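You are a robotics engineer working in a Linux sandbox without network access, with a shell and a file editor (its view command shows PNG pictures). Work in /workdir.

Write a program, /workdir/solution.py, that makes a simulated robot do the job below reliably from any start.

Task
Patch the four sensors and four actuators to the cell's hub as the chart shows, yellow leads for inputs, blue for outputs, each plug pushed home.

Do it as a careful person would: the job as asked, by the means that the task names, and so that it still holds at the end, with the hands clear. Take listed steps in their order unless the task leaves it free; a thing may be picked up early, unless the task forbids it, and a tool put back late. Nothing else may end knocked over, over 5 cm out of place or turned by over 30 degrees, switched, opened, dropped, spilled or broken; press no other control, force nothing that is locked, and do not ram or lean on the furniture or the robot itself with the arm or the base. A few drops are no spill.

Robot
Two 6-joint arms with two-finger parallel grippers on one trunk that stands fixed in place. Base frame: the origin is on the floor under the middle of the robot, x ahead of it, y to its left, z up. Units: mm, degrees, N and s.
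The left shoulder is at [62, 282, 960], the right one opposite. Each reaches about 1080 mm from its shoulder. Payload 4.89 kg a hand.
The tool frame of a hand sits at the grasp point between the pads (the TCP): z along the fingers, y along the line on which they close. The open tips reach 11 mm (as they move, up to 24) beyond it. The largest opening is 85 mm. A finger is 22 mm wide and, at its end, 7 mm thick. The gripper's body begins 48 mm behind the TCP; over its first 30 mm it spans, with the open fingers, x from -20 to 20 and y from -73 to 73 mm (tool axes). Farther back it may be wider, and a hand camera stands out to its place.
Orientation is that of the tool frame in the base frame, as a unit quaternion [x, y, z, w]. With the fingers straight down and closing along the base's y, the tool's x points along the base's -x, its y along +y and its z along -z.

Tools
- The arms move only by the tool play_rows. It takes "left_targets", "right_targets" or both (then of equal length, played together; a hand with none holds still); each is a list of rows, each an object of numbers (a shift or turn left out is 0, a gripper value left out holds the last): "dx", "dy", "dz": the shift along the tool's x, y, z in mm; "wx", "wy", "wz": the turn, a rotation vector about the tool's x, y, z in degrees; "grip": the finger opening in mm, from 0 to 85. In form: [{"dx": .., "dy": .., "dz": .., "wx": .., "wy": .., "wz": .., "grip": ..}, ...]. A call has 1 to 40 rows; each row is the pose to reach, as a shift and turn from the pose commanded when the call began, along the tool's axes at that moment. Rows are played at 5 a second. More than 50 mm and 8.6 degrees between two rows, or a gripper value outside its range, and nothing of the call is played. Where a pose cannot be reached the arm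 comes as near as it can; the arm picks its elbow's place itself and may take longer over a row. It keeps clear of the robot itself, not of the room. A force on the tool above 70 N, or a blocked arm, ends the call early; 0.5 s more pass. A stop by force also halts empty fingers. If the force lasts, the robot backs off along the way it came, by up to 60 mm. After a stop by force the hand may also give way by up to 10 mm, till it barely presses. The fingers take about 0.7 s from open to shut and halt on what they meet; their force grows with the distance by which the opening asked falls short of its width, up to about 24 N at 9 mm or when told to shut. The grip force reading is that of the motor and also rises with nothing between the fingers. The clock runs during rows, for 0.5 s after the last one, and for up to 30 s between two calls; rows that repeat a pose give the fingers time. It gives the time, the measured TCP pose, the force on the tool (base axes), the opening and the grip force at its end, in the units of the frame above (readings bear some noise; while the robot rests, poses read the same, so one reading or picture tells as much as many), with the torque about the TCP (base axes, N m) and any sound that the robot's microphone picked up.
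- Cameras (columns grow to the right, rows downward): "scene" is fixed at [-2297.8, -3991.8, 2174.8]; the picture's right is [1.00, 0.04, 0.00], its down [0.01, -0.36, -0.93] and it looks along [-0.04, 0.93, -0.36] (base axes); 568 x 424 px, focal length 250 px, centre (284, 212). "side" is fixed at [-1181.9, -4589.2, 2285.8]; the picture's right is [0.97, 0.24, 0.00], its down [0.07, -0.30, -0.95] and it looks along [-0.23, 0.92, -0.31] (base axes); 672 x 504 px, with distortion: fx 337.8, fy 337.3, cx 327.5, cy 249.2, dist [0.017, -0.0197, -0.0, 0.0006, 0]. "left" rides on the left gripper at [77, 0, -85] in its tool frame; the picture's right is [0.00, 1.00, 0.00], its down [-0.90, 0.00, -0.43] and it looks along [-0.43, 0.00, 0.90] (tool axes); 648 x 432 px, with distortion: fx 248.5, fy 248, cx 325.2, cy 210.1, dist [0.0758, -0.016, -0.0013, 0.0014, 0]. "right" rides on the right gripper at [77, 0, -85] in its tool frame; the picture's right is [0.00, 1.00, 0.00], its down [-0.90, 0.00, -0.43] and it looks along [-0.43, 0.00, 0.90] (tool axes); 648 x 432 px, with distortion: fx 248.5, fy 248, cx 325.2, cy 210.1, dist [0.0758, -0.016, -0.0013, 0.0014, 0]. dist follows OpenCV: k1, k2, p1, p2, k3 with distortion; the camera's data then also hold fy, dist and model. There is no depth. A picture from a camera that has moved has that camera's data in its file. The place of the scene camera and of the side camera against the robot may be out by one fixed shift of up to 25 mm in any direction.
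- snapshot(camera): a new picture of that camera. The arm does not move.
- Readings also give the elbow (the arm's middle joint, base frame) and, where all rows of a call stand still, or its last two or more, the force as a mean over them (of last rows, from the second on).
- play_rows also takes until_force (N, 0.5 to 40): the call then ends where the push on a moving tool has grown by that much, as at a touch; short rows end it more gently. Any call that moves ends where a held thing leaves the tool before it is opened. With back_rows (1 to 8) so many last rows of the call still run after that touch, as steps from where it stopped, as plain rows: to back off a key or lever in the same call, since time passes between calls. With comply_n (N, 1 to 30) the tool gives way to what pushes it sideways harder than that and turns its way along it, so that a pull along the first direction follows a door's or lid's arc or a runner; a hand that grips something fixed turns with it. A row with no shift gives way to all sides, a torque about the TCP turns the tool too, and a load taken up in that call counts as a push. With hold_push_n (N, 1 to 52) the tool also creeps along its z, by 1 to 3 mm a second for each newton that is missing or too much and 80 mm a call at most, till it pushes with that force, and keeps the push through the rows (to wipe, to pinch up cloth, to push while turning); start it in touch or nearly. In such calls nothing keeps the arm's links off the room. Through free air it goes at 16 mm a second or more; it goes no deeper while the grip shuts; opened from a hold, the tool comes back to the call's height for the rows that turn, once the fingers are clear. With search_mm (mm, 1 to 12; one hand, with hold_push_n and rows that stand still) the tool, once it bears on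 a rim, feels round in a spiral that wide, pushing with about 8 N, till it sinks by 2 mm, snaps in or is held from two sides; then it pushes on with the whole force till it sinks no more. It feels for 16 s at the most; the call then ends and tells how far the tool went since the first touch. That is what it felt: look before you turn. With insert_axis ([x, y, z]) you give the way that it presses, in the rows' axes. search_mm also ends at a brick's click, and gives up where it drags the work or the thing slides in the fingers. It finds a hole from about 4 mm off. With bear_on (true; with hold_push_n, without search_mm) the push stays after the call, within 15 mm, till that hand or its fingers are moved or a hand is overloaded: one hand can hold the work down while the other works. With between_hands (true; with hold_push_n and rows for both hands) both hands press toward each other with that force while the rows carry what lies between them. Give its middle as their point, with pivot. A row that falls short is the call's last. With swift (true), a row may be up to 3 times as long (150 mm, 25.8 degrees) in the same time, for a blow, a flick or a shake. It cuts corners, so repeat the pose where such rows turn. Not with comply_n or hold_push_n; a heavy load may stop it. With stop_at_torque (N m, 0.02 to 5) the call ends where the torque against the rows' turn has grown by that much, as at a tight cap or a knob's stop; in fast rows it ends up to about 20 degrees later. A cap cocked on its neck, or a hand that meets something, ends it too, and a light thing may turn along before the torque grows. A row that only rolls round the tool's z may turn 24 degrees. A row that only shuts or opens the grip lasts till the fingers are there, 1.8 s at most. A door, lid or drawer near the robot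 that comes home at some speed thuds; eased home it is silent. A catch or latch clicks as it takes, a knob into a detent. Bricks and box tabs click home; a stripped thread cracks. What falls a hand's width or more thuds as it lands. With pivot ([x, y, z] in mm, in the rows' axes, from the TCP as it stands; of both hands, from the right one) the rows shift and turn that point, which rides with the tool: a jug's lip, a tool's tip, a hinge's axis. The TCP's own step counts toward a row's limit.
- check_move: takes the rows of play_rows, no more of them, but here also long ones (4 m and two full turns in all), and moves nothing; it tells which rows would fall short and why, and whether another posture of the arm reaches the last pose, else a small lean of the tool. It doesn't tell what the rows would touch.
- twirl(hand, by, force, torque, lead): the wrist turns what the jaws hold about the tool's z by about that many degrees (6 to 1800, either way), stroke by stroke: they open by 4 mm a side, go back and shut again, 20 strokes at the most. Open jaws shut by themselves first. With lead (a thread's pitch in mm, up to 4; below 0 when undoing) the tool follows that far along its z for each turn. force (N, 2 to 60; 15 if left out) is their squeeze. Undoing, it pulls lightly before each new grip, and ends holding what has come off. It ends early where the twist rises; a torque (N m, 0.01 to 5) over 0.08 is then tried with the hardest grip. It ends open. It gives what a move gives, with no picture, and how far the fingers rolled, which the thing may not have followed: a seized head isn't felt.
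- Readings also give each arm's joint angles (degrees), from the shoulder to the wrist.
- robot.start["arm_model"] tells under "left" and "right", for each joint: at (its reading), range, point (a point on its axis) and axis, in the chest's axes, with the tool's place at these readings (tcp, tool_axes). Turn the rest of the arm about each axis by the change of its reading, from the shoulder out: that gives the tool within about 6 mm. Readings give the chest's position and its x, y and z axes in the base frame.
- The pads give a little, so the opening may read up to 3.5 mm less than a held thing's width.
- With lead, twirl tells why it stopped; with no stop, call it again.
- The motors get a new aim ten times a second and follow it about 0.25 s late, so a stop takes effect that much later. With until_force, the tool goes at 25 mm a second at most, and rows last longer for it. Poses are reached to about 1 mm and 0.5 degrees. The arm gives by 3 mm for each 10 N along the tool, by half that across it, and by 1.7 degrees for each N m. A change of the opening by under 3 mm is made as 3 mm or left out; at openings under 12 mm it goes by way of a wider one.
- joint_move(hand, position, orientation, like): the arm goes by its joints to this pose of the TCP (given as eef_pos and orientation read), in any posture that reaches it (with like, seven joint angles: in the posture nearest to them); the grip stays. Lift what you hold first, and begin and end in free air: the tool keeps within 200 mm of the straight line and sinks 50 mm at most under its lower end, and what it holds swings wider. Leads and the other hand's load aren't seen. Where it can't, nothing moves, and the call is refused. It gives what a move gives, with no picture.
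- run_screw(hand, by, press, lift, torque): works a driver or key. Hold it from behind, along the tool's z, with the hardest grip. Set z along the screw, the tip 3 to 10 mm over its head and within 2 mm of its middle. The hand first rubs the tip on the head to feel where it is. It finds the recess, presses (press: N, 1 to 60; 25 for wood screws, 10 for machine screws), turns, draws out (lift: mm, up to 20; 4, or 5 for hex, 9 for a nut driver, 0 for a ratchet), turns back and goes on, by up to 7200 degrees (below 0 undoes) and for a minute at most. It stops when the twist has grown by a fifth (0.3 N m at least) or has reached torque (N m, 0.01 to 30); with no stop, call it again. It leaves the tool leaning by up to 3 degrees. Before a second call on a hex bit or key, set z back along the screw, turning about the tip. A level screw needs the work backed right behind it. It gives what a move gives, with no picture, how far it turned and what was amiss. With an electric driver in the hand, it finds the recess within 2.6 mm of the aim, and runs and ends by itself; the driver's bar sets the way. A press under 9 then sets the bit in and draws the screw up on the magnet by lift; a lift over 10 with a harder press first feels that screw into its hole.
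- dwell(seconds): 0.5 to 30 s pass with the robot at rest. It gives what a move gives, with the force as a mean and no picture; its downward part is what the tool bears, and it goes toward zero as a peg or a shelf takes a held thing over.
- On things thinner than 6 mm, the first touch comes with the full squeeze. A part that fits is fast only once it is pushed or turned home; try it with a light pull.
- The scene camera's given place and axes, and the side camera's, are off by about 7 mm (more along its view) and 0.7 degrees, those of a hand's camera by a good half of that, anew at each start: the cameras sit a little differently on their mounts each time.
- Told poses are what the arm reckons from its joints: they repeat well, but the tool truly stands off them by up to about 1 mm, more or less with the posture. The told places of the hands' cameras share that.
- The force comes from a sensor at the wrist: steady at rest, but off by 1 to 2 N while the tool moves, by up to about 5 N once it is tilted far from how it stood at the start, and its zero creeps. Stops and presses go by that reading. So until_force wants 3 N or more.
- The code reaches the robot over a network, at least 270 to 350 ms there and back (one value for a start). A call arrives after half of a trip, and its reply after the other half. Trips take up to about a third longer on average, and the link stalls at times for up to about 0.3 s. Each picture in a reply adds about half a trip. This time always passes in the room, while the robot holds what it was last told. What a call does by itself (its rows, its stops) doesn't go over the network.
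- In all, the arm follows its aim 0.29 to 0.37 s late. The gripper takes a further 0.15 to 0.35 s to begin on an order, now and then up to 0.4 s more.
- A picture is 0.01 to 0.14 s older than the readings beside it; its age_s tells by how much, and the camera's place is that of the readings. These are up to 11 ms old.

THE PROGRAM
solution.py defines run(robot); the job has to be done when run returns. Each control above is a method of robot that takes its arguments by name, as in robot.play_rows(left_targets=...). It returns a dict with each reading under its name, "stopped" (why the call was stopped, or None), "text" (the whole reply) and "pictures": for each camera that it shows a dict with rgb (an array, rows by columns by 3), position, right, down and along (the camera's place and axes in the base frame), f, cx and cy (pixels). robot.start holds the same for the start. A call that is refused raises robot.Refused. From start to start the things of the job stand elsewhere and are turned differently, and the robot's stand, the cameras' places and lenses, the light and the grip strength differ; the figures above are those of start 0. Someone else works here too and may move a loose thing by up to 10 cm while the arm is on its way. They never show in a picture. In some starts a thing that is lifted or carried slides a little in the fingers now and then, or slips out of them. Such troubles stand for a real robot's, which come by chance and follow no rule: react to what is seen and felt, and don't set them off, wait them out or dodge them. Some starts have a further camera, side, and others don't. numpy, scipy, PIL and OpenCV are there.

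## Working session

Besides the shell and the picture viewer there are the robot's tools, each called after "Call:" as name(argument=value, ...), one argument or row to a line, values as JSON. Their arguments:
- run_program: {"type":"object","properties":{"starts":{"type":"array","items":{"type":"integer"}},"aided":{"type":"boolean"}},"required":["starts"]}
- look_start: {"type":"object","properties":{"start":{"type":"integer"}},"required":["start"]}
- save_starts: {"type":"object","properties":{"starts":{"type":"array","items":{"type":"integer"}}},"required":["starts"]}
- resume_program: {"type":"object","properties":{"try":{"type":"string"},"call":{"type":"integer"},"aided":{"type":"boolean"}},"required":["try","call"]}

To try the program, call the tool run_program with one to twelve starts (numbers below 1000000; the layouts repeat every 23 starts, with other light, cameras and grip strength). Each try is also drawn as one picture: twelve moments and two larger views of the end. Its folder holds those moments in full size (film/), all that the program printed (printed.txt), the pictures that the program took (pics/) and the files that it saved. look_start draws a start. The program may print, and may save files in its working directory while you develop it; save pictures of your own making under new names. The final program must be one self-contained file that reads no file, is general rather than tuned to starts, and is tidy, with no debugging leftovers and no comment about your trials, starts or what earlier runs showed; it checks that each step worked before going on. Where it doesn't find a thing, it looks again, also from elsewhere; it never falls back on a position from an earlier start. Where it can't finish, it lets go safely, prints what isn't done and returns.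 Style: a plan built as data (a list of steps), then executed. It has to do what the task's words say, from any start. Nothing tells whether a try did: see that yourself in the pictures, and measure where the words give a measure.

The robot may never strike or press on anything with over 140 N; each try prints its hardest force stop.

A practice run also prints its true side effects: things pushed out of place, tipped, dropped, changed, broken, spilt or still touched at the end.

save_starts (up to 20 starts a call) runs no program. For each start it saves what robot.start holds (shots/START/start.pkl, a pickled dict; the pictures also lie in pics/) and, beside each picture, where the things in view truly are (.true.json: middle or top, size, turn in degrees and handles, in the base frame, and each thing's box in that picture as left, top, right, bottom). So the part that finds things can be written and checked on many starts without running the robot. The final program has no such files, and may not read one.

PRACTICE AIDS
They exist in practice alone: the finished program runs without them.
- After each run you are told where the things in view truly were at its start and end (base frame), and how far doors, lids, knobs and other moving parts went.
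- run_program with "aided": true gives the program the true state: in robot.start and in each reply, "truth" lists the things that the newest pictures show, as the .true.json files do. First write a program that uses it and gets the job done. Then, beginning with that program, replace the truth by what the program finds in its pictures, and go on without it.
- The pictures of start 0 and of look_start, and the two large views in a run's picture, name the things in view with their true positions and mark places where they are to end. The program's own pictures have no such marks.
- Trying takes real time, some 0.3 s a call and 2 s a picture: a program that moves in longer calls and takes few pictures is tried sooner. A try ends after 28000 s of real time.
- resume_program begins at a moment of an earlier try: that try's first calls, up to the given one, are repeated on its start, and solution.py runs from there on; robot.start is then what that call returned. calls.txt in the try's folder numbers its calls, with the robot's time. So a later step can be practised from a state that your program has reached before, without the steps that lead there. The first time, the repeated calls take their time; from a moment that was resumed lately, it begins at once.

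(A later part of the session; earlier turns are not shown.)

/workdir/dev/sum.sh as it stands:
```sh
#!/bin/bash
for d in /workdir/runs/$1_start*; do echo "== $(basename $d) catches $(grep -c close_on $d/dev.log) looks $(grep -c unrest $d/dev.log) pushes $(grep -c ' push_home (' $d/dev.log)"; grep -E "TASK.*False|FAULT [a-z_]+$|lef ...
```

```bash
cd /workdir/dev; ./sum.sh 014
```

```text
== 014_start10 catches 16 looks 16 pushes 16
[229 476]     play_rows ['until_force'] stopped in row 12 (left hand): the force on the tool changed by as much as was asked; the commanded pose now lies on the row's line, as far 
[441 916]     play_rows ['until_force'] stopped in row 12 (right hand): the force on the tool changed by as much as was asked; the commanded pose now lies on the row's line, as far
== 014_start11 catches 16 looks 16 pushes 16
[341 684]     play_rows ['until_force'] stopped in row 4 (left hand): the force on the tool changed by as much as was asked; the commanded pose now lies on the row's line, as far a
[343 687] patch PROXIMITY to IN 4 FAIL the fingers didn't get the plug
[351 703]     play_rows ['until_force'] stopped in row 4 (left hand): the force on the tool changed by as much as was asked; the commanded pose now lies on the row's line, as far a
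[353 706] patch PROXIMITY to IN 4 FAIL the fingers didn't get the plug
[361 722]     play_rows ['until_force'] stopped in row 4 (left hand): the force on the tool changed by as much as was asked; the commanded pose now lies on the row's line, as far a
[363 725] patch PROXIMITY to IN 4 FAIL the fingers didn't get the plug
[371 741]     play_rows ['until_force'] stopped in row 4 (left hand): the force on the tool changed by as much as was asked; the commanded pose now lies on the row's line, as far a
[374 748]     play_rows [] stopped in row 1 (left hand): the held thing left the tool heard: thud ('left', [715.4, 408.8, 1008.7], [-0.5, -1.2, -1.0], 0.0)
[374 748] TROUBLE hang a move was stopped: stopped in row 1 (left hand): the held thing left the tool; the commanded pose is now the measured one
[374 748] patch PROXIMITY to IN 4 FAIL a move was stopped: stopped in row 1 (left hand): the held thing left the tool; the commanded pose is now the measured one
== 014_start12 catches 16 looks 16 pushes 17
[278 542]     play_rows ['until_force'] stopped in row 13 (right hand): the force on the tool changed by as much as was asked; the commanded pose now lies on the row's line, as far
[296 582]     play_rows ['until_force'] stopped in row 4 (right hand): the force on the tool changed by as much as was asked; the commanded pose now lies on the row's line, as far 
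[388 770]     play_rows ['until_force'] stopped in row 9 (left hand): the force on the tool changed by as much as was asked; the commanded pose now lies on the row's line, as far a
== 014_start13 catches 16 looks 16 pushes 16
[331 666]     play_rows ['until_force'] stopped in row 12 (right hand): the force on the tool changed by as much as was asked; the commanded pose now lies on the row's line, as far
[434 885]     play_rows ['until_force'] stopped in row 11 (right hand): the force on the tool changed by as much as was asked; the commanded pose now lies on the row's line, as far
== 014_start14 catches 16 looks 16 pushes 16
== 014_start15 catches 14 looks 14 pushes 14
[229 467]     play_rows ['until_force'] stopped in row 13 (left hand): the force on the tool changed by as much as was asked; the commanded pose now lies on the row's line, as far 
[247 507]     play_rows ['until_force'] stopped in row 4 (left hand): the force on the tool changed by as much as was asked; the commanded pose now lies on the row's line, as far a
[249 510] patch PRESSURE to IN 3 FAIL the fingers didn't get the plug
[308 628]     play_rows ['until_force'] stopped in row 4 (right hand): the force on the tool changed by as much as was asked; the commanded pose now lies on the row's line, as far 
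[310 631] patch BEACON to OUT 3 FAIL the fingers didn't get the plug
[318 646]     play_rows ['until_force'] stopped in row 4 (right hand): the force on the tool changed by as much as was asked; the commanded pose now lies on the row's line, as far 
[320 649] patch BEACON to OUT 3 FAIL the fingers didn't get the plug
[328 665]     play_rows ['until_force'] stopped in row 4 (right hand): the force on the tool changed by as much as was asked; the commanded pose now lies on the row's line, as far 
[330 668] patch BEACON to OUT 3 FAIL the fingers didn't get the plug
[338 683]     play_rows ['until_force'] stopped in row 4 (right hand): the force on the tool changed by as much as was asked; the commanded pose now lies on the row's line, as far 
[340 687] patch BEACON to OUT 3 FAIL the fingers didn't get the plug
[348 702]     play_rows ['until_force'] stopped in row 4 (right hand): the force on the tool changed by as much as was asked; the commanded pose now lies on the row's line, as far 
[350 705] patch BEACON to OUT 3 FAIL the fingers didn't get the plug
[358 721]     play_rows ['until_force'] stopped in row 4 (right hand): the force on the tool changed by as much as was asked; the commanded pose now lies on the row's line, as far 
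[360 724] patch BEACON to OUT 3 FAIL the fingers didn't get the plug
[368 739]     play_rows ['until_force'] stopped in row 4 (right hand): the force on the tool changed by as much as was asked; the commanded pose now lies on the row's line, as far 
[370 743] patch BEACON to OUT 3 FAIL the fingers didn't get the plug
[378 757]     play_rows ['until_force'] stopped in row 4 (right hand): the force on the tool changed by as much as was asked; the commanded pose now lies on the row's line, as far 
[380 760] patch BEACON to OUT 3 FAIL the fingers didn't get the plug
[388 776]     play_rows ['until_force'] stopped in row 4 (right hand): the force on the tool changed by as much as was asked; the commanded pose now lies on the row's line, as far 
[390 779] patch BEACON to OUT 3 FAIL the fingers didn't get the plug
[398 794]     play_rows ['until_force'] stopped in row 4 (right hand): the force on the tool changed by as much as was asked; the commanded pose now lies on the row's line, as far 
[400 797] patch BEACON to OUT 3 FAIL the fingers didn't get the plug
[408 813]     play_rows ['until_force'] stopped in row 4 (right hand): the force on the tool changed by as much as was asked; the commanded pose now lies on the row's line, as far 
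[410 817] patch BEACON to OUT 3 FAIL the fingers didn't get the plug
[418 832]     play_rows ['until_force'] stopped in row 4 (right hand): the force on the tool changed by as much as was asked; the commanded pose now lies on the row's line, as far 
[420 835] patch BEACON to OUT 3 FAIL the fingers didn't get the plug
[480 955]     play_rows ['until_force'] stopped in row 4 (right hand): the force on the tool changed by as much as was asked; the commanded pose now lies on the row's line, as far 
== 014_start16 catches 16 looks 16 pushes 16
== 014_start17 catches 16 looks 16 pushes 17
[241 489]     play_rows ['until_force'] stopped in row 8 (right hand): the force on the tool changed by as much as was asked; the commanded pose now lies on the row's line, as far 
```

```bash
cd /workdir/dev; wc -l src/*.py; cat mk.sh; cat sum.sh; cat src/10_core.py src/20_hand.py
```

```text
  108 src/10_core.py
  188 src/20_hand.py
   77 src/30_view.py
   99 src/40_board.py
  104 src/45_chart.py
  183 src/50_plug.py
   91 src/60_grasp.py
  396 src/70_job.py
   56 src/80_plan.py
 1302 total
#!/bin/bash
cd /workdir/dev; cat src/[0-8]*.py "$@" > ../solution.py; python3 -m py_compile ../solution.py && wc -l ../solution.py
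#!/bin/bash
for d in /workdir/runs/$1_start*; do echo "== $(basename $d) catches $(grep -c close_on $d/dev.log) looks $(grep -c unrest $d/dev.log) pushes $(grep -c ' push_home (' $d/dev.log)"; grep -E "TASK.*False|FAULT [a-z_]+$|left the tool|out of reach|heard: (thud|crack|pop)|shake|lay_down|Error|until_force" $d/dev.log | sed -E 's/== TASK (.*) False [^:]*: /\1 FAIL /' | cut -c1-${2:-180}; done
from dataclasses import dataclass
from itertools import combinations, permutations, product

import cv2
import numpy as np
from scipy.ndimage import gaussian_filter1d
from scipy.optimize import least_squares
from scipy.spatial.transform import Rotation

UP = np.array([0.0, 0.0, 1.0])
AHEAD = np.array([1.0, 0.0, 0.0])
LEFT = np.array([0.0, 1.0, 0.0])


class Trouble(Exception):
    """A step didn't work."""


# ---------------------------------------------------------------- geometry

def unit(vector):
    vector = np.asarray(vector, float)
    return vector / np.linalg.norm(vector, axis=-1, keepdims=True)


def distance(a, b):
    return float(np.linalg.norm(np.subtract(a, b)))


def heading(degrees):
    """The level direction that lies so many degrees to the left of straight ahead."""
    return np.array([np.cos(np.radians(degrees)), np.sin(np.radians(degrees)), 0.0])


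def turn(rotation_vector):
    return Rotation.from_rotvec(rotation_vector, degrees=True).as_matrix()


def turn_between(start, end):
    """The rotation vector, in the axes of start, that takes start to end."""
    return Rotation.from_matrix(start.T @ end).as_rotvec(degrees=True)


def angle_between(a, b):
    return float(np.degrees(np.arccos(np.clip(unit(a) @ unit(b), -1, 1))))


def frame(z, x):
    """Axes with this z, and an x as near to the given one as can be."""
    z = unit(z)
    x = unit(x - (x @ z) * z)
    return np.column_stack([x, np.cross(z, x), z])


def frame_about(axis):
    return frame(axis, np.eye(3)[np.argmin(np.abs(axis))])


def grid(*ranges):
    return np.stack(np.meshgrid(*ranges, indexing="ij"), -1).astype(float)


@dataclass
class Pose:
    position: np.ndarray
    axes: np.ndarray

    @staticmethod
    def placing(local, point, axes):
        """The pose with these axes that puts its own point `local` at `point`."""
        return Pose(np.asarray(point, float) - axes @ local, axes)

    def world(self, local):
        return np.asarray(local) @ self.axes.T + self.position

    def local(self, points):
        return (np.asarray(points) - self.position) @ self.axes

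    def shifted(self, shift):
        return Pose(self.position + shift, self.axes)

    def swung(self, degrees, point):
        """The pose turned about the vertical through the point."""
        return Pose(point + turn(degrees * UP) @ (self.position - point), turn(degrees * UP) @ self.axes)

    def at_height(self, height):
        return self.shifted((height - self.position[2]) * UP)

    def at_least(self, height):
        return self.at_height(max(height, self.position[2]))

    def is_near(self, other):
        return distance(self.position, other.position) < 15 and np.linalg.norm(turn_between(self.axes, other.axes)) < 5

    @property
    def roll(self):
        """How far the y axis is turned about the vertical, from the base's y."""
        return float(np.degrees(np.arctan2(-self.axes[0, 1], self.axes[1, 1])))

    def turn_to(self, other):
        """The turn about the vertical, never by way of the back, and the tilt that is left besides."""
        roll = other.roll - self.roll
        return roll, turn_between(turn(roll * UP) @ self.axes, other.axes)

    def toward(self, other, share):
        roll, tilt = self.turn_to(other)
        return Pose(self.position + share * (other.position - self.position),
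                    turn(share * roll * UP) @ self.axes @ turn(share * tilt))

# ---------------------------------------------------------------- the robot

CAMERA_MOUNT = Pose(np.array([77.0, 0.0, -85.0]), frame(np.array([-0.4305, 0.0, 0.9026]), LEFT))
WIDE_OPEN = 85.0
TRAVEL_HEIGHT = 985.0


def fingertip_reach(opening):
    return 24.0 - 13.0 * (opening / WIDE_OPEN) ** 2


def slab(half_x, outline):
    """Corners of a prism: an outline of (y, z) points, extended by half_x either way."""
    return np.array([(x, y, z) for x in (-half_x, half_x) for y, z in outline], float)


def finger_parts(opening):
    """The palm and the fingers as convex parts, in the tool frame."""
    inner, tip = opening / 2, fingertip_reach(opening)
    knuckle = -70 - 20 * (opening / WIDE_OPEN) ** 2
    finger = [slab(11, [(inner, tip), (inner + 6, tip), (inner + 12, tip - 7), (inner + 12, tip - 38),
                        (inner, tip - 38)]),
              slab(16, [(inner, tip - 38), (inner + 26, tip - 42), (65 + opening / 10, knuckle),
                        (40, -95), (5, -85), (inner / 2, -55)])]
    palm = slab(10, [(-24, -48), (24, -48), (40, -80), (38, -100), (-38, -100), (-40, -80)])
    return finger + [part * [1, -1, 1] for part in finger] + [palm]


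class Arm:
    """Where an arm can go, from the model of its joints."""
    JOINTS = [0, 1, 3, 4, 5, 6]

    def __init__(self, start, name):
        model = start["arm_model"][name]
        chest = Pose(np.array(start["chest position"]), np.array(start["chest axes"]).T)
        self.rest = np.array(model["at"])[self.JOINTS]
        self.limits = np.array(model["range"])[self.JOINTS] + [4, -4]
        self.limits[2, 0] += 10
        self.points = chest.world(np.array(model["point"])[self.JOINTS])
        self.axes = unit(np.array(model["axis"])[self.JOINTS] @ chest.axes.T)
        tool_axes = Rotation.from_matrix(chest.axes @ np.array(model["tool_axes"]).T).as_matrix()
        self.tool = Pose(chest.world(model["tcp"]), tool_axes)

    def forward(self, angles):
        """The tool's pose, and each joint's point and axis."""
        link, points, axes = Pose(np.zeros(3), np.eye(3)), [], []
        for point, axis, spin in zip(self.points, self.axes, turn(self.axes * (angles - self.rest)[:, None])):
            points.append(link.world(point))
            axes.append(link.axes @ axis)
            link = Pose(link.world(point - spin @ point), link.axes @ spin)
        return Pose(link.world(self.tool.position), link.axes @ self.tool.axes), np.array(points), np.array(axes)

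    def solve(self, goal, angles):
        """Joint angles near the given ones that reach the goal, or None."""
        for _ in range(25):
            tool, points, axes = self.forward(angles)
            error = np.r_[(goal.position - tool.position) / 300,
                          Rotation.from_matrix(goal.axes @ tool.axes.T).as_rotvec()]
            if error @ error < 1e-5:
                return angles
            jacobian = np.vstack([np.cross(axes, tool.position - points).T / 300, axes.T])
            step = np.degrees(np.linalg.solve(jacobian.T @ jacobian + 1e-4 * np.eye(6), jacobian.T @ error))
            angles = np.clip(angles + step / max(1, np.abs(step).max() / 25), *self.limits.T)
        return None


class Hand:
    """One gripper with its camera, its latest readings and what it holds."""

    def __init__(self, rig, name):
        self.rig, self.name = rig, name
        self.side = 1 if name == "left" else -1
        self.arm = Arm(rig.robot.start, name)
        self.mount_error = np.zeros(6)
        self.board = None
        self.plug = None
        self.ready = False

    def read(self, reply):
        self.pose = Pose(np.array(reply[self.name + "_eef_pos"], float),
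                         Rotation.from_quat(reply[self.name + "_orientation"]).as_matrix())
        self.force = np.array(reply[self.name + "_contact_force"], float)
        self.opening = reply[self.name + "_grip_width"]
        if self.opening < 2:
            self.plug = None
        self.ready = self.ready and self.plug is not None and self.pinches_plug()

    def pinches_plug(self):
        return abs(self.opening - 13) < 1.2

    def holds_flat(self):
        """Whether the plug lies across the fingertips, as it was taken from the bench."""
        return self.plug.axis[2] < 0.4

    def reaches(self, pose):
        """Whether the arm gets there in its usual posture."""
        guess = np.array([10.0, 45.0, 70.0, 120.0, 90.0, np.clip(self.side * pose.roll, -160, 160)])
        return abs(pose.roll) < 168 and self.arm.solve(pose, guess) is not None

    def above(self, pose, height=TRAVEL_HEIGHT):
        """The pose raised to the height, and drawn toward the shoulder as far as the arm needs."""
        high = pose.at_least(height)
        inward = unit((self.arm.points[0] - high.position) * [1, 1, 0])
        return next(filter(self.reaches, (high.shifted(step * inward) for step in range(0, 120, 15))), high)

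    def rows(self, path, counts, grip):
        rows, here = [], self.pose
        for goal, count in zip(path, counts):
            for share in np.arange(1, count + 1) / count:
                pose = here.toward(goal, share)
                values = np.r_[self.pose.local(pose.position), turn_between(self.pose.axes, pose.axes)]
                rows.append(dict(zip(("dx", "dy", "dz", "wx", "wy", "wz"), values.round(3).tolist())))
            here = goal
        return rows if grip is None else [dict(row, grip=float(grip)) for row in rows]

    def move(self, *path, **options):
        return self.rig.move({self: path}, **options)

    def grip(self, opening):
        self.plug, self.ready = None, False
        self.rig.play({self: [{"grip": float(opening)}] * 3})

    def look(self):
        picture = self.rig.robot.snapshot(camera=self.name)["pictures"][self.name]
        return View(picture, self.mount_error, self.opening)

    def look_from(self, pose, **options):
        self.move(pose, **options)
        return self.look()


class Rig:
    """Both hands, moved along paths of tool poses."""
    MOST_ROWS = 40

    def __init__(self, robot):
        self.robot = robot
        self.left, self.right = self.hands = Hand(self, "left"), Hand(self, "right")
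        self.sounds = ""
        self.note(robot.start)

    def other(self, hand):
        return self.right if hand is self.left else self.left

    def on_side(self, side):
        return self.left if side > 0 else self.right

    def note(self, reply):
        for hand in self.hands:
            hand.read(reply)
        self.sounds += reply.get("heard") or ""
        return reply

    def heard(self, sound):
        """Whether there has been such a sound since this was last asked."""
        times = self.sounds.count(sound)
        self.sounds = self.sounds.replace(sound, "")
        return times > 0

    def wait(self, seconds):
        self.note(self.robot.dwell(seconds=seconds))

    def play(self, rows, **options):
        try:
            reply = self.robot.play_rows(**{hand.name + "_targets": own for hand, own in rows.items()}, **options)
        except self.robot.Refused as refusal:
            raise Trouble(f"a move was refused: {refusal}") from None
        return self.note(reply)

    def move(self, paths, stride=45.0, grip=None, **options):
        """Takes hands through equally long lists of poses together, at stride mm a row.

        Returns whether they got there; that they didn't is trouble unless a touch was to end the move."""
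        legs = [[max(distance(a.position, b.position) / stride, np.hypot(*map(np.linalg.norm, a.turn_to(b))) / 7.0, 1)
                 for a, b in zip([hand.pose, *path], path)] for hand, path in paths.items()]
        counts = np.ceil(np.max(legs, axis=0)).astype(int)
        if counts.sum() > self.MOST_ROWS:
            if len(counts) == 1:
                paths = {hand: [hand.pose.toward(path[0], 0.5), path[0]] for hand, path in paths.items()}
            return all(self.move({hand: path[part] for hand, path in paths.items()}, stride, grip, **options)
                       for part in (np.s_[:1], np.s_[1:]))
        reply = self.play({hand: hand.rows(path, counts, grip) for hand, path in paths.items()}, **options)
        if reply["stopped"] and "until_force" not in options:
            raise Trouble(f"a move was stopped: {reply['stopped']}")
        if not reply["stopped"] and not all(hand.pose.is_near(path[-1]) for hand, path in paths.items()):
            raise Trouble("a move fell short")
        return not reply["stopped"]
```

```bash
cd /workdir/dev; cat src/70_job.py
```

```text
# ---------------------------------------------------------------- the job

HANGING_HEIGHT = 850.0
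SEATED_HEIGHT = COLLAR[1]
PIN_LENGTH = PIN[1] - PIN[0]
# Views as (camera's place, target, heading of the fingers); y and the heading count toward the hand's own side.
BOARD_VIEWS = [((-220, 0, 290), (30, 0, 0), 0), ((-200, -70, 150), (70, 20, 0), 20), ((-150, 0, 95), (100, 0, 0), 0),
               ((-130, 150, 130), (30, -60, 0), -50), ((-50, 70, 210), (-40, -20, 0), -85)]
CHART_VIEWS = [((20, 0, 230), (330, 0, 120), 0), ((-30, 40, 200), (330, 0, 130), 0),
               ((20, -60, 230), (330, -60, 120), 0), ((20, 80, 230), (330, 80, 120), 0),
               ((-100, 0, 260), (330, 0, 150), 0)]
LEAD_VIEWS = [((-130, 280, 270), (-40, 280, -38), 0), ((-10, 280, 270), (120, 280, -38), 0),
              ((-130, 460, 270), (0, 460, -38), 0), ((-130, 70, 290), (-30, 70, 0), 0),
              ((-220, 200, 270), (-170, 200, -38), 0)]
CHECK_VIEWS = [((-30, 290, 130), (0, 40, 0), -85), ((-130, 240, 140), (10, 40, 0), -55),
               ((40, 270, 150), (10, 40, 0), -95), ((-240, 70, 150), (0, 50, 0), -5)]
# The hand-over keeps the cord nearly straight, so that no loop can catch on a gripper. Each stage gives the
# holder's place from the hanging spot and the giver's place from the holder, as (toward the giver, up).
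HAND_OVER = [((-40, 40), (170, 170)), ((-60, 130), (225, 0)), ((-50, 190), (174, -121)), ((-40, 220), (110, -180))]
# Each try at a hanging plug turns the view and swings the holder by so many degrees.
CATCH_TRIES = [(0, 0), (0, 0), (10, 0), (-10, 55), (0, 55), (10, -55), (0, -55), (-10, 0)]
# The way of a hand that lays a lead down, as (ahead of the board's middle, above the bench).
LAYING = [(85, 300), (85, 200), (-20, 130), (-80, 35)]


class Job:
    """The steps of the job. Each does nothing if its end is already reached, and raises Trouble if it fails."""

    def __init__(self, robot):
        self.rig = Rig(robot)
        self.board = None
        self.wiring = {}
        self.seated = set()
        self.missed = []

    # ------------------------------------------------------------ places and ways

    def view_pose(self, hand, view, shift=0.0):
        place, target, turned = view
        middle = np.array([825.0, 0.0, BENCH_GUESS + JACK_HEIGHT]) if self.board is None else self.board.position
        mirror = [1, hand.side, 1]
        return looking(middle + np.multiply(place, mirror) + shift * LEFT, middle + np.multiply(target, mirror),
                       hand.side * turned)

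    def hanging_spot(self, side):
        """Where a lead's free plug is to hang: over the bench, beside the board and in reach of both hands."""
        outward = min(side * self.board.position[1] + 280, 370)
        return np.array([self.board.position[0] - 105 - max(outward - 330, 0) / 2, side * outward, HANGING_HEIGHT])

    def hand_for(self, jack):
        """The hand on a device's own side serves it; the other one reaches over to the hub."""
        colour = JACK_COLOURS[jack]
        return self.rig.on_side(SIDES[colour] if jack in DEVICES[colour] else -SIDES[colour])

    def jack_azimuth(self, jack):
        return 180 - self.hand_for(jack).side * (65 if jack in DEVICES[JACK_COLOURS[jack]] else 5)

    def seated_plug(self, hand, jack):
        return Plug(hand.board.world(JACKS[jack]) + SEATED_HEIGHT * UP, -UP)

    def over_jack(self, jack, height):
        """The pose that holds the plug for this jack so high over its place in it."""
        hand = self.hand_for(jack)
        return presenting(hand.plug, self.seated_plug(hand, jack).at(-height), self.jack_azimuth(jack))

    def holders(self):
        return [hand for hand in self.rig.hands if hand.plug]

    def park(self, *hands):
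        paths = {hand: [hand.above(hand.pose), holding([540, hand.side * 400, 1030], 180, 10)]
                 for hand in hands}
        paths = {hand: path for hand, path in paths.items() if distance(hand.pose.position, path[1].position) > 20}
        if paths:
            self.rig.move(paths, grip=WIDE_OPEN)

    @staticmethod
    def travel(hand, goal, **options):
        """Goes up, across above the cords on the board, and down to the goal."""
        hand.move(hand.above(hand.pose), hand.above(goal), goal, **options)

    # ------------------------------------------------------------ getting to know the cell

    def survey(self, hand):
        """Finds the board, and from its jacks how the hand's camera sits."""
        self.park(self.rig.other(hand))
        for shift in (0, 150, -150):
            if self.board is None:
                self.board = find_board(hand.look_from(self.view_pose(hand, BOARD_VIEWS[0], shift), grip=WIDE_OPEN))
        if self.board is None:
            raise Trouble("the board isn't in sight")
        views = [hand.look_from(self.view_pose(hand, view), grip=WIDE_OPEN) for view in BOARD_VIEWS]
        board, mount_error, good = calibrate(views, self.board)
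        if not good:
            raise Trouble("the jacks aren't where the board has them")
        self.board, hand.board, hand.mount_error = board, board, mount_error

    def study_chart(self):
        hand = self.rig.on_side(self.board.position[1] - 20)
        self.park(self.rig.other(hand))
        for pose in filter(hand.reaches, (self.view_pose(hand, view) for view in CHART_VIEWS)):
            self.travel(hand, pose, grip=WIDE_OPEN)
            self.wiring = read_chart(hand.look())
            if self.wiring:
                return
        raise Trouble("the chart can't be read")

    # ------------------------------------------------------------ taking a lead

    def find_lead(self, colour):
        """The hand, the views, the plug and the grasp for the loose lead that is easiest to take."""
        for side, view in product((SIDES[colour], -SIDES[colour]), LEAD_VIEWS):
            hand = self.rig.on_side(side)
            poses = [self.view_pose(hand, view, shift * side) for shift in (-40, 40)]
            if not all(map(hand.reaches, poses)):
                continue
            self.park(self.rig.other(hand))
            self.travel(hand, poses[0], grip=WIDE_OPEN)
            views = [hand.look(), hand.look_from(poses[1])]
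            region = self.board.position + grid(np.arange(-270, 200, 3), side * (view[1][1] + np.arange(-260, 260, 3)),
                                                np.arange(4, 54, 3) - JACK_HEIGHT)
            choices = [(cost + 15 * sum(distance(plug.centre, spot) < 15 for spot in self.missed), plug, pose)
                       for plug in find_plugs(views, colour, region, LEVEL_AXES)
                       if plug.misfit < GOOD_FIT and abs(plug.axis[2]) < 0.6
                       for cost, pose in flat_grasps(plug, views, hand.board)]
            for _, plug, pose in sorted(choices, key=lambda choice: choice[0]):
                if hand.reaches(pose) and hand.reaches(pose.shifted(200 * UP)):
                    return hand, views, plug, pose
        raise Trouble(f"no loose {colour} lead is in sight and in reach")

    def take_lead(self, jacks):
        """Picks a lead up by one plug, unless one is already in hand or in one of the jacks."""
        if self.holders() or self.seated.intersection(jacks):
            return
        colour = JACK_COLOURS[jacks[0]]
        hand, views, plug, grasp = self.find_lead(colour)
        self.missed.append(plug.centre)
        self.travel(hand, grasp.shifted(55 * UP), grip=50)
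        views.append(hand.look())
        now = fit_plug(views[-1:], colour, plug, give=np.array([30, 30, 0.1]), swing=np.array([1, 1, 0.005]))
        if now.misfit > 1.5 * GOOD_FIT or distance(now.centre, plug.centre) > 4 or now.axis @ plug.axis < 0.97:
            raise Trouble("the plug no longer lies where it was seen")
        grasp = grasp.shifted(fit_plug(views, colour, plug).centre - plug.centre)
        hand.move(grasp.shifted(22 * UP), stride=12, grip=PICK_OPENING)
        hand.move(grasp, stride=6, until_force=8)
        if distance(hand.pose.position, grasp.position) < 4:
            hand.grip(0)
        if not hand.pinches_plug():
            hand.grip(PICK_OPENING)
            hand.move(hand.pose.shifted(60 * UP), stride=20)
            raise Trouble("the fingers didn't get the plug")
        hand.plug = now.seen_from(hand.pose)
        self.missed.pop()

    @staticmethod
    def hanging_from(hand, point):
        """The pose that holds the hand's plug at the point, with the cord leaving toward the other hand."""
        return holding(point, 180 - hand.side * 90, 0) if hand.holds_flat() else holding(point, 180 - hand.side * 75)

    def hang(self, holder, spot):
        """Lets the lead hang from the holder alone, with its free plug at the spot."""
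        giver = self.rig.other(holder)
        away, here = giver.side * LEFT, holder.pose
        goal = self.hanging_from(holder, spot + (275 * UP - 66 * away if holder.holds_flat() else 220 * UP - 40 * away))
        if giver.plug:
            stages = HAND_OVER if giver.pose.position[2] > here.position[2] + 100 else HAND_OVER[1:]
            span = 1.0 if giver.holds_flat() else 0.87
            places = [(spot + np.dot(own, [away, UP]), span * np.dot(apart, [away, UP])) for own, apart in stages]
            self.rig.move({holder: [self.hanging_from(holder, place) for place, _ in places],
                           giver: [self.hanging_from(giver, place + apart) for place, apart in places]}, stride=25)
            giver.grip(50)
            giver.move(giver.pose.shifted(50 * away + 40 * UP))
        elif distance(here.position[:2], spot[:2]) > 200 or abs(self.board.local(here.position)[1]) < 195:
            self.park(giver)
            holder.move(holder.above(here, goal.position[2] + 80), holder.above(goal.shifted(80 * UP)), stride=25)
        elif here.position[2] < goal.position[2] - 130:
            holder.move(here.at_least(950).toward(goal.shifted(-150 * UP), 0.5), goal.shifted(-130 * UP), stride=30)
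        if distance(holder.pose.position, goal.position) > 5:
            holder.move(goal, stride=14)

    def shake_loose(self, holder):
        """Tips the holder over, so that a cord that lies on it slides off."""
        here = holder.pose
        tipped = holding(here.position + 30 * UP, 180 - holder.side * 90, -50)
        while not holder.reaches(tipped) and distance(tipped.position, here.position) > 5:
            tipped = here.toward(tipped, 0.85)
        holder.move(tipped)
        self.rig.wait(1.0)
        holder.move(here)

    def catch(self, jack, jacks):
        """Takes the plug for this jack upright, as it hangs from the other hand."""
        hand, colour = self.hand_for(jack), JACK_COLOURS[jack]
        holder, spot = self.rig.other(hand), self.hanging_spot(SIDES[colour])
        if hand.ready or holder.plug is None or self.seated.intersection(jacks):
            return
        self.hang(holder, spot)
        hung, seen = holder.pose, False
        for attempt, (aside, swing) in enumerate(CATCH_TRIES):
            azimuth = 180 - hand.side * (aside + (70 if hand.side == SIDES[colour] else 45))
            first, second = (holding(spot + 70 * heading(azimuth + turned) + 45 * UP, azimuth + turned)
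                             for turned in (hand.side * 25, -hand.side * 25))
            if attempt == 3 and not seen:
                self.park(hand)
                self.shake_loose(holder)
            if distance(hand.pose.position, first.position) > 200:
                self.travel(hand, first, grip=WIDE_OPEN)
            else:
                hand.move(backed(hand.pose, 35), first, grip=WIDE_OPEN)
            swung = hung.swung(holder.side * swing, spot)
            if not holder.pose.is_near(swung) and holder.reaches(swung):
                holder.move(swung, stride=3)
            if attempt:
                self.rig.wait(1.5)
            views = [hand.look(), hand.look_from(second)]
            if holder.plug is None:
                raise Trouble("the lead slipped out of the fingers")
            span = np.arange(-70, 71, 2.5)
            found = find_plugs(views, colour, spot + grid(span, span, span), HANGING_AXES)
            if found:
                seen = True
                plug = min(found, key=lambda plug: distance(plug.centre, spot) + 200 * plug.misfit)
                if self.take_hanging(hand, colour, plug, views, azimuth):
                    return
        self.lay_down(colour)
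        raise Trouble("no plug hung still where it could be taken")

    def take_hanging(self, hand, colour, plug, views, azimuth):
        """Looks at the plug from close by and grips it if it hangs still; tells whether it did."""
        azimuth = catching_azimuth(hand, plug, azimuth)
        if azimuth is None:
            return False
        grasp = upright_grasp(plug, azimuth)
        hand.move(backed(grasp, 65), backed(grasp, 35), stride=25, grip=CATCH_OPENING)
        views = [*views, hand.look()]
        plug = fit_plug(views, colour, plug)
        if plug.misfit > GOOD_FIT or unrest(views[-1], hand.look(), colour, plug) > 0.15:
            return False
        self.close_on(hand, colour, sharpened(views, plug), azimuth)
        return True

    def close_on(self, hand, colour, plug, azimuth):
        """Grips an upright plug and notes how it sits in the fingers."""
        hand.move(upright_grasp(plug, azimuth), stride=15)
        hand.grip(0)
        if hand.pinches_plug():
            held = plug.seen_from(hand.pose)
            held = Plug(held.centre * [1, 0, 1], unit(held.axis * [1, 0, 1]))
            slide = body_end(hand.look(), colour, held.carried_by(hand.pose))
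            if slide is not None and abs(slide) < 2:
                hand.plug, hand.ready = Plug(held.at(slide), held.axis), True
                return
        self.let_go(hand)
        raise Trouble("the fingers didn't get the plug")

    @staticmethod
    def still_ready(hand, colour):
        """Whether the plug still sits in the fingers as it was taken."""
        if hand.ready:
            slide = body_end(hand.look(), colour, hand.plug.carried_by(hand.pose))
            hand.ready = slide is not None and abs(slide) < 1.8
        return hand.ready

    def lay_down(self, colour):
        """Lays the lead in hand out straight on the bench, on its holder's side of the board."""
        holder = max(self.rig.hands, key=lambda hand: (hand.plug is not None, hand.side * SIDES[colour]))
        spot = self.hanging_spot(holder.side)
        if len(self.holders()) == 2:
            self.hang(holder, spot)
        self.park(self.rig.other(holder))
        self.hang(holder, spot)
        beside = self.board.position * [1, 0, 1] + spot * LEFT - JACK_HEIGHT * UP
        holder.move(*(holding(beside + [ahead, 0, height], 180) for ahead, height in LAYING), stride=25)
        holder.grip(50)
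        self.park(holder)

    # ------------------------------------------------------------ plugging in

    def carry(self, jacks):
        """Brings both plugs over their jacks, the second one a little aside."""
        if self.seated.intersection(jacks):
            return
        (port, device), colour = jacks, JACK_COLOURS[jacks[0]]
        first, second = map(self.hand_for, jacks)
        if not (first.ready and second.ready):
            raise Trouble("the plugs aren't both in hand")
        gap = JACKS[device][0] - JACKS[port][0]
        aside = second.side * 40 * LEFT + (np.clip(gap, -90, 90) - gap) * AHEAD
        goals = {first: self.over_jack(port, 35), second: self.over_jack(device, 75).shifted(aside)}
        middle, paths = (first.pose.position + second.pose.position) / 2, {}
        for hand, goal in goals.items():
            level = Pose(middle + hand.side * 97 * LEFT, hand.pose.axes).at_height(TRAVEL_HEIGHT)
            paths[hand] = [hand.pose.toward(level, 0.5).shifted(hand.side * 20 * LEFT), level,
                           hand.above(goal), goal]
        self.rig.move(paths, stride=30)
        if not all([self.still_ready(hand, colour) for hand in goals]):
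            raise Trouble("a plug has moved in the fingers")

    def plug_in(self, jack):
        """Pushes a plug home in the jack."""
        hand, colour = self.hand_for(jack), JACK_COLOURS[jack]
        if jack in self.seated:
            return
        for _ in range(3):
            if hand.ready:
                hand.move(self.over_jack(jack, 30), stride=20)
            if not self.still_ready(hand, colour):
                break
            if self.push_home(hand, self.over_jack(jack, 0)):
                self.seated.add(jack)
                return
        hand.ready = False
        raise Trouble(f"the plug didn't go home in {jack}")

    def push_home(self, hand, home):
        """Feels for the hole and presses; tells whether the plug snapped in."""
        hand.move(home.shifted((PIN_LENGTH + 3) * UP), stride=10)
        self.rig.heard("snap")
        self.rig.play({hand: [{"dx": 0}] * 6}, insert_axis=(-UP @ hand.pose.axes).tolist(), hold_push_n=24, search_mm=5)
        if self.rig.heard("snap"):
            return True
        if hand.pose.position[2] < home.position[2] + PIN_LENGTH - 1:
            hand.move(hand.pose.shifted(-24 * UP), stride=1.5, until_force=20)
        return self.rig.heard("snap")

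    @staticmethod
    def let_go(hand):
        """Opens just enough for an upright plug, and backs away from it and its cord."""
        hand.grip(24)
        back = backed(hand.pose, 25).shifted(20 * UP)
        hand.move(back, back.shifted(-60 * back.axes[:, 2]), stride=15)

    def leave(self, jack):
        """Takes the hand away from the plug that it has seated."""
        hand = self.hand_for(jack)
        if hand.plug:
            self.let_go(hand)
        self.park(hand)

    def confirm(self, jacks):
        """Makes sure that both plugs are still in, if one was heard to come out."""
        if self.rig.heard("pop"):
            self.inspect()
        if not self.seated.issuperset(jacks):
            raise Trouble("a plug has come out again")

    def inspect(self):
        """Looks at every seated plug, and forgets those that aren't home."""
        doubtful = set(self.seated)
        for hand in self.rig.hands:
            for pose in filter(hand.reaches, (self.view_pose(hand, view) for view in CHECK_VIEWS)):
                if any(SIDES[JACK_COLOURS[jack]] == hand.side for jack in doubtful):
                    self.park(self.rig.other(hand))
                    self.travel(hand, pose, grip=WIDE_OPEN)
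                    view = hand.look()
                    doubtful = {jack for jack in doubtful
                                if not stands_at(view, JACK_COLOURS[jack], self.seated_plug(hand, jack))}
        self.seated -= doubtful

    # ------------------------------------------------------------ after trouble

    def unplug(self, jacks):
        """Makes ready for a new try: draws a single seated plug out again if its partner can't follow it."""
        seated = self.seated.intersection(jacks)
        if len(seated) == 1 and not any(self.hand_for(jack).ready for jack in jacks if jack not in seated):
            jack = seated.pop()
            hand, azimuth = self.hand_for(jack), self.jack_azimuth(jack)
            other, plug = self.rig.other(hand), self.seated_plug(hand, jack)
            if other.plug:
                other.move(self.over_jack(jacks[jack == jacks[0]], 75).shifted(other.side * 30 * LEFT), stride=20)
            else:
                self.park(other)
            grasp = upright_grasp(plug, azimuth)
            self.travel(hand, grasp.shifted(-60 * grasp.axes[:, 2]), grip=PICK_OPENING)
            self.close_on(hand, JACK_COLOURS[jack], plug, azimuth)
            hand.move(hand.pose.shifted(25 * UP), stride=4)
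            self.seated.remove(jack)
            self.still_ready(hand, JACK_COLOURS[jack])
        if not seated:
            self.rise()

    def rise(self):
        """Lifts what the hands hold over the board clear of it."""
        low = [hand for hand in self.holders() if abs(self.board.local(hand.pose.position)[1]) < 195]
        if low:
            self.rig.move({hand: [hand.above(hand.pose)] for hand in low}, stride=25)

    def give_up(self, jacks):
        """Leaves the lead on the bench, or on the board if one of its plugs is in."""
        if self.holders() and not self.seated.intersection(jacks):
            self.rise()
            self.lay_down(JACK_COLOURS[jacks[0]])
        for hand in self.holders():
            self.let_go(hand)
        self.park(*self.rig.hands)
```

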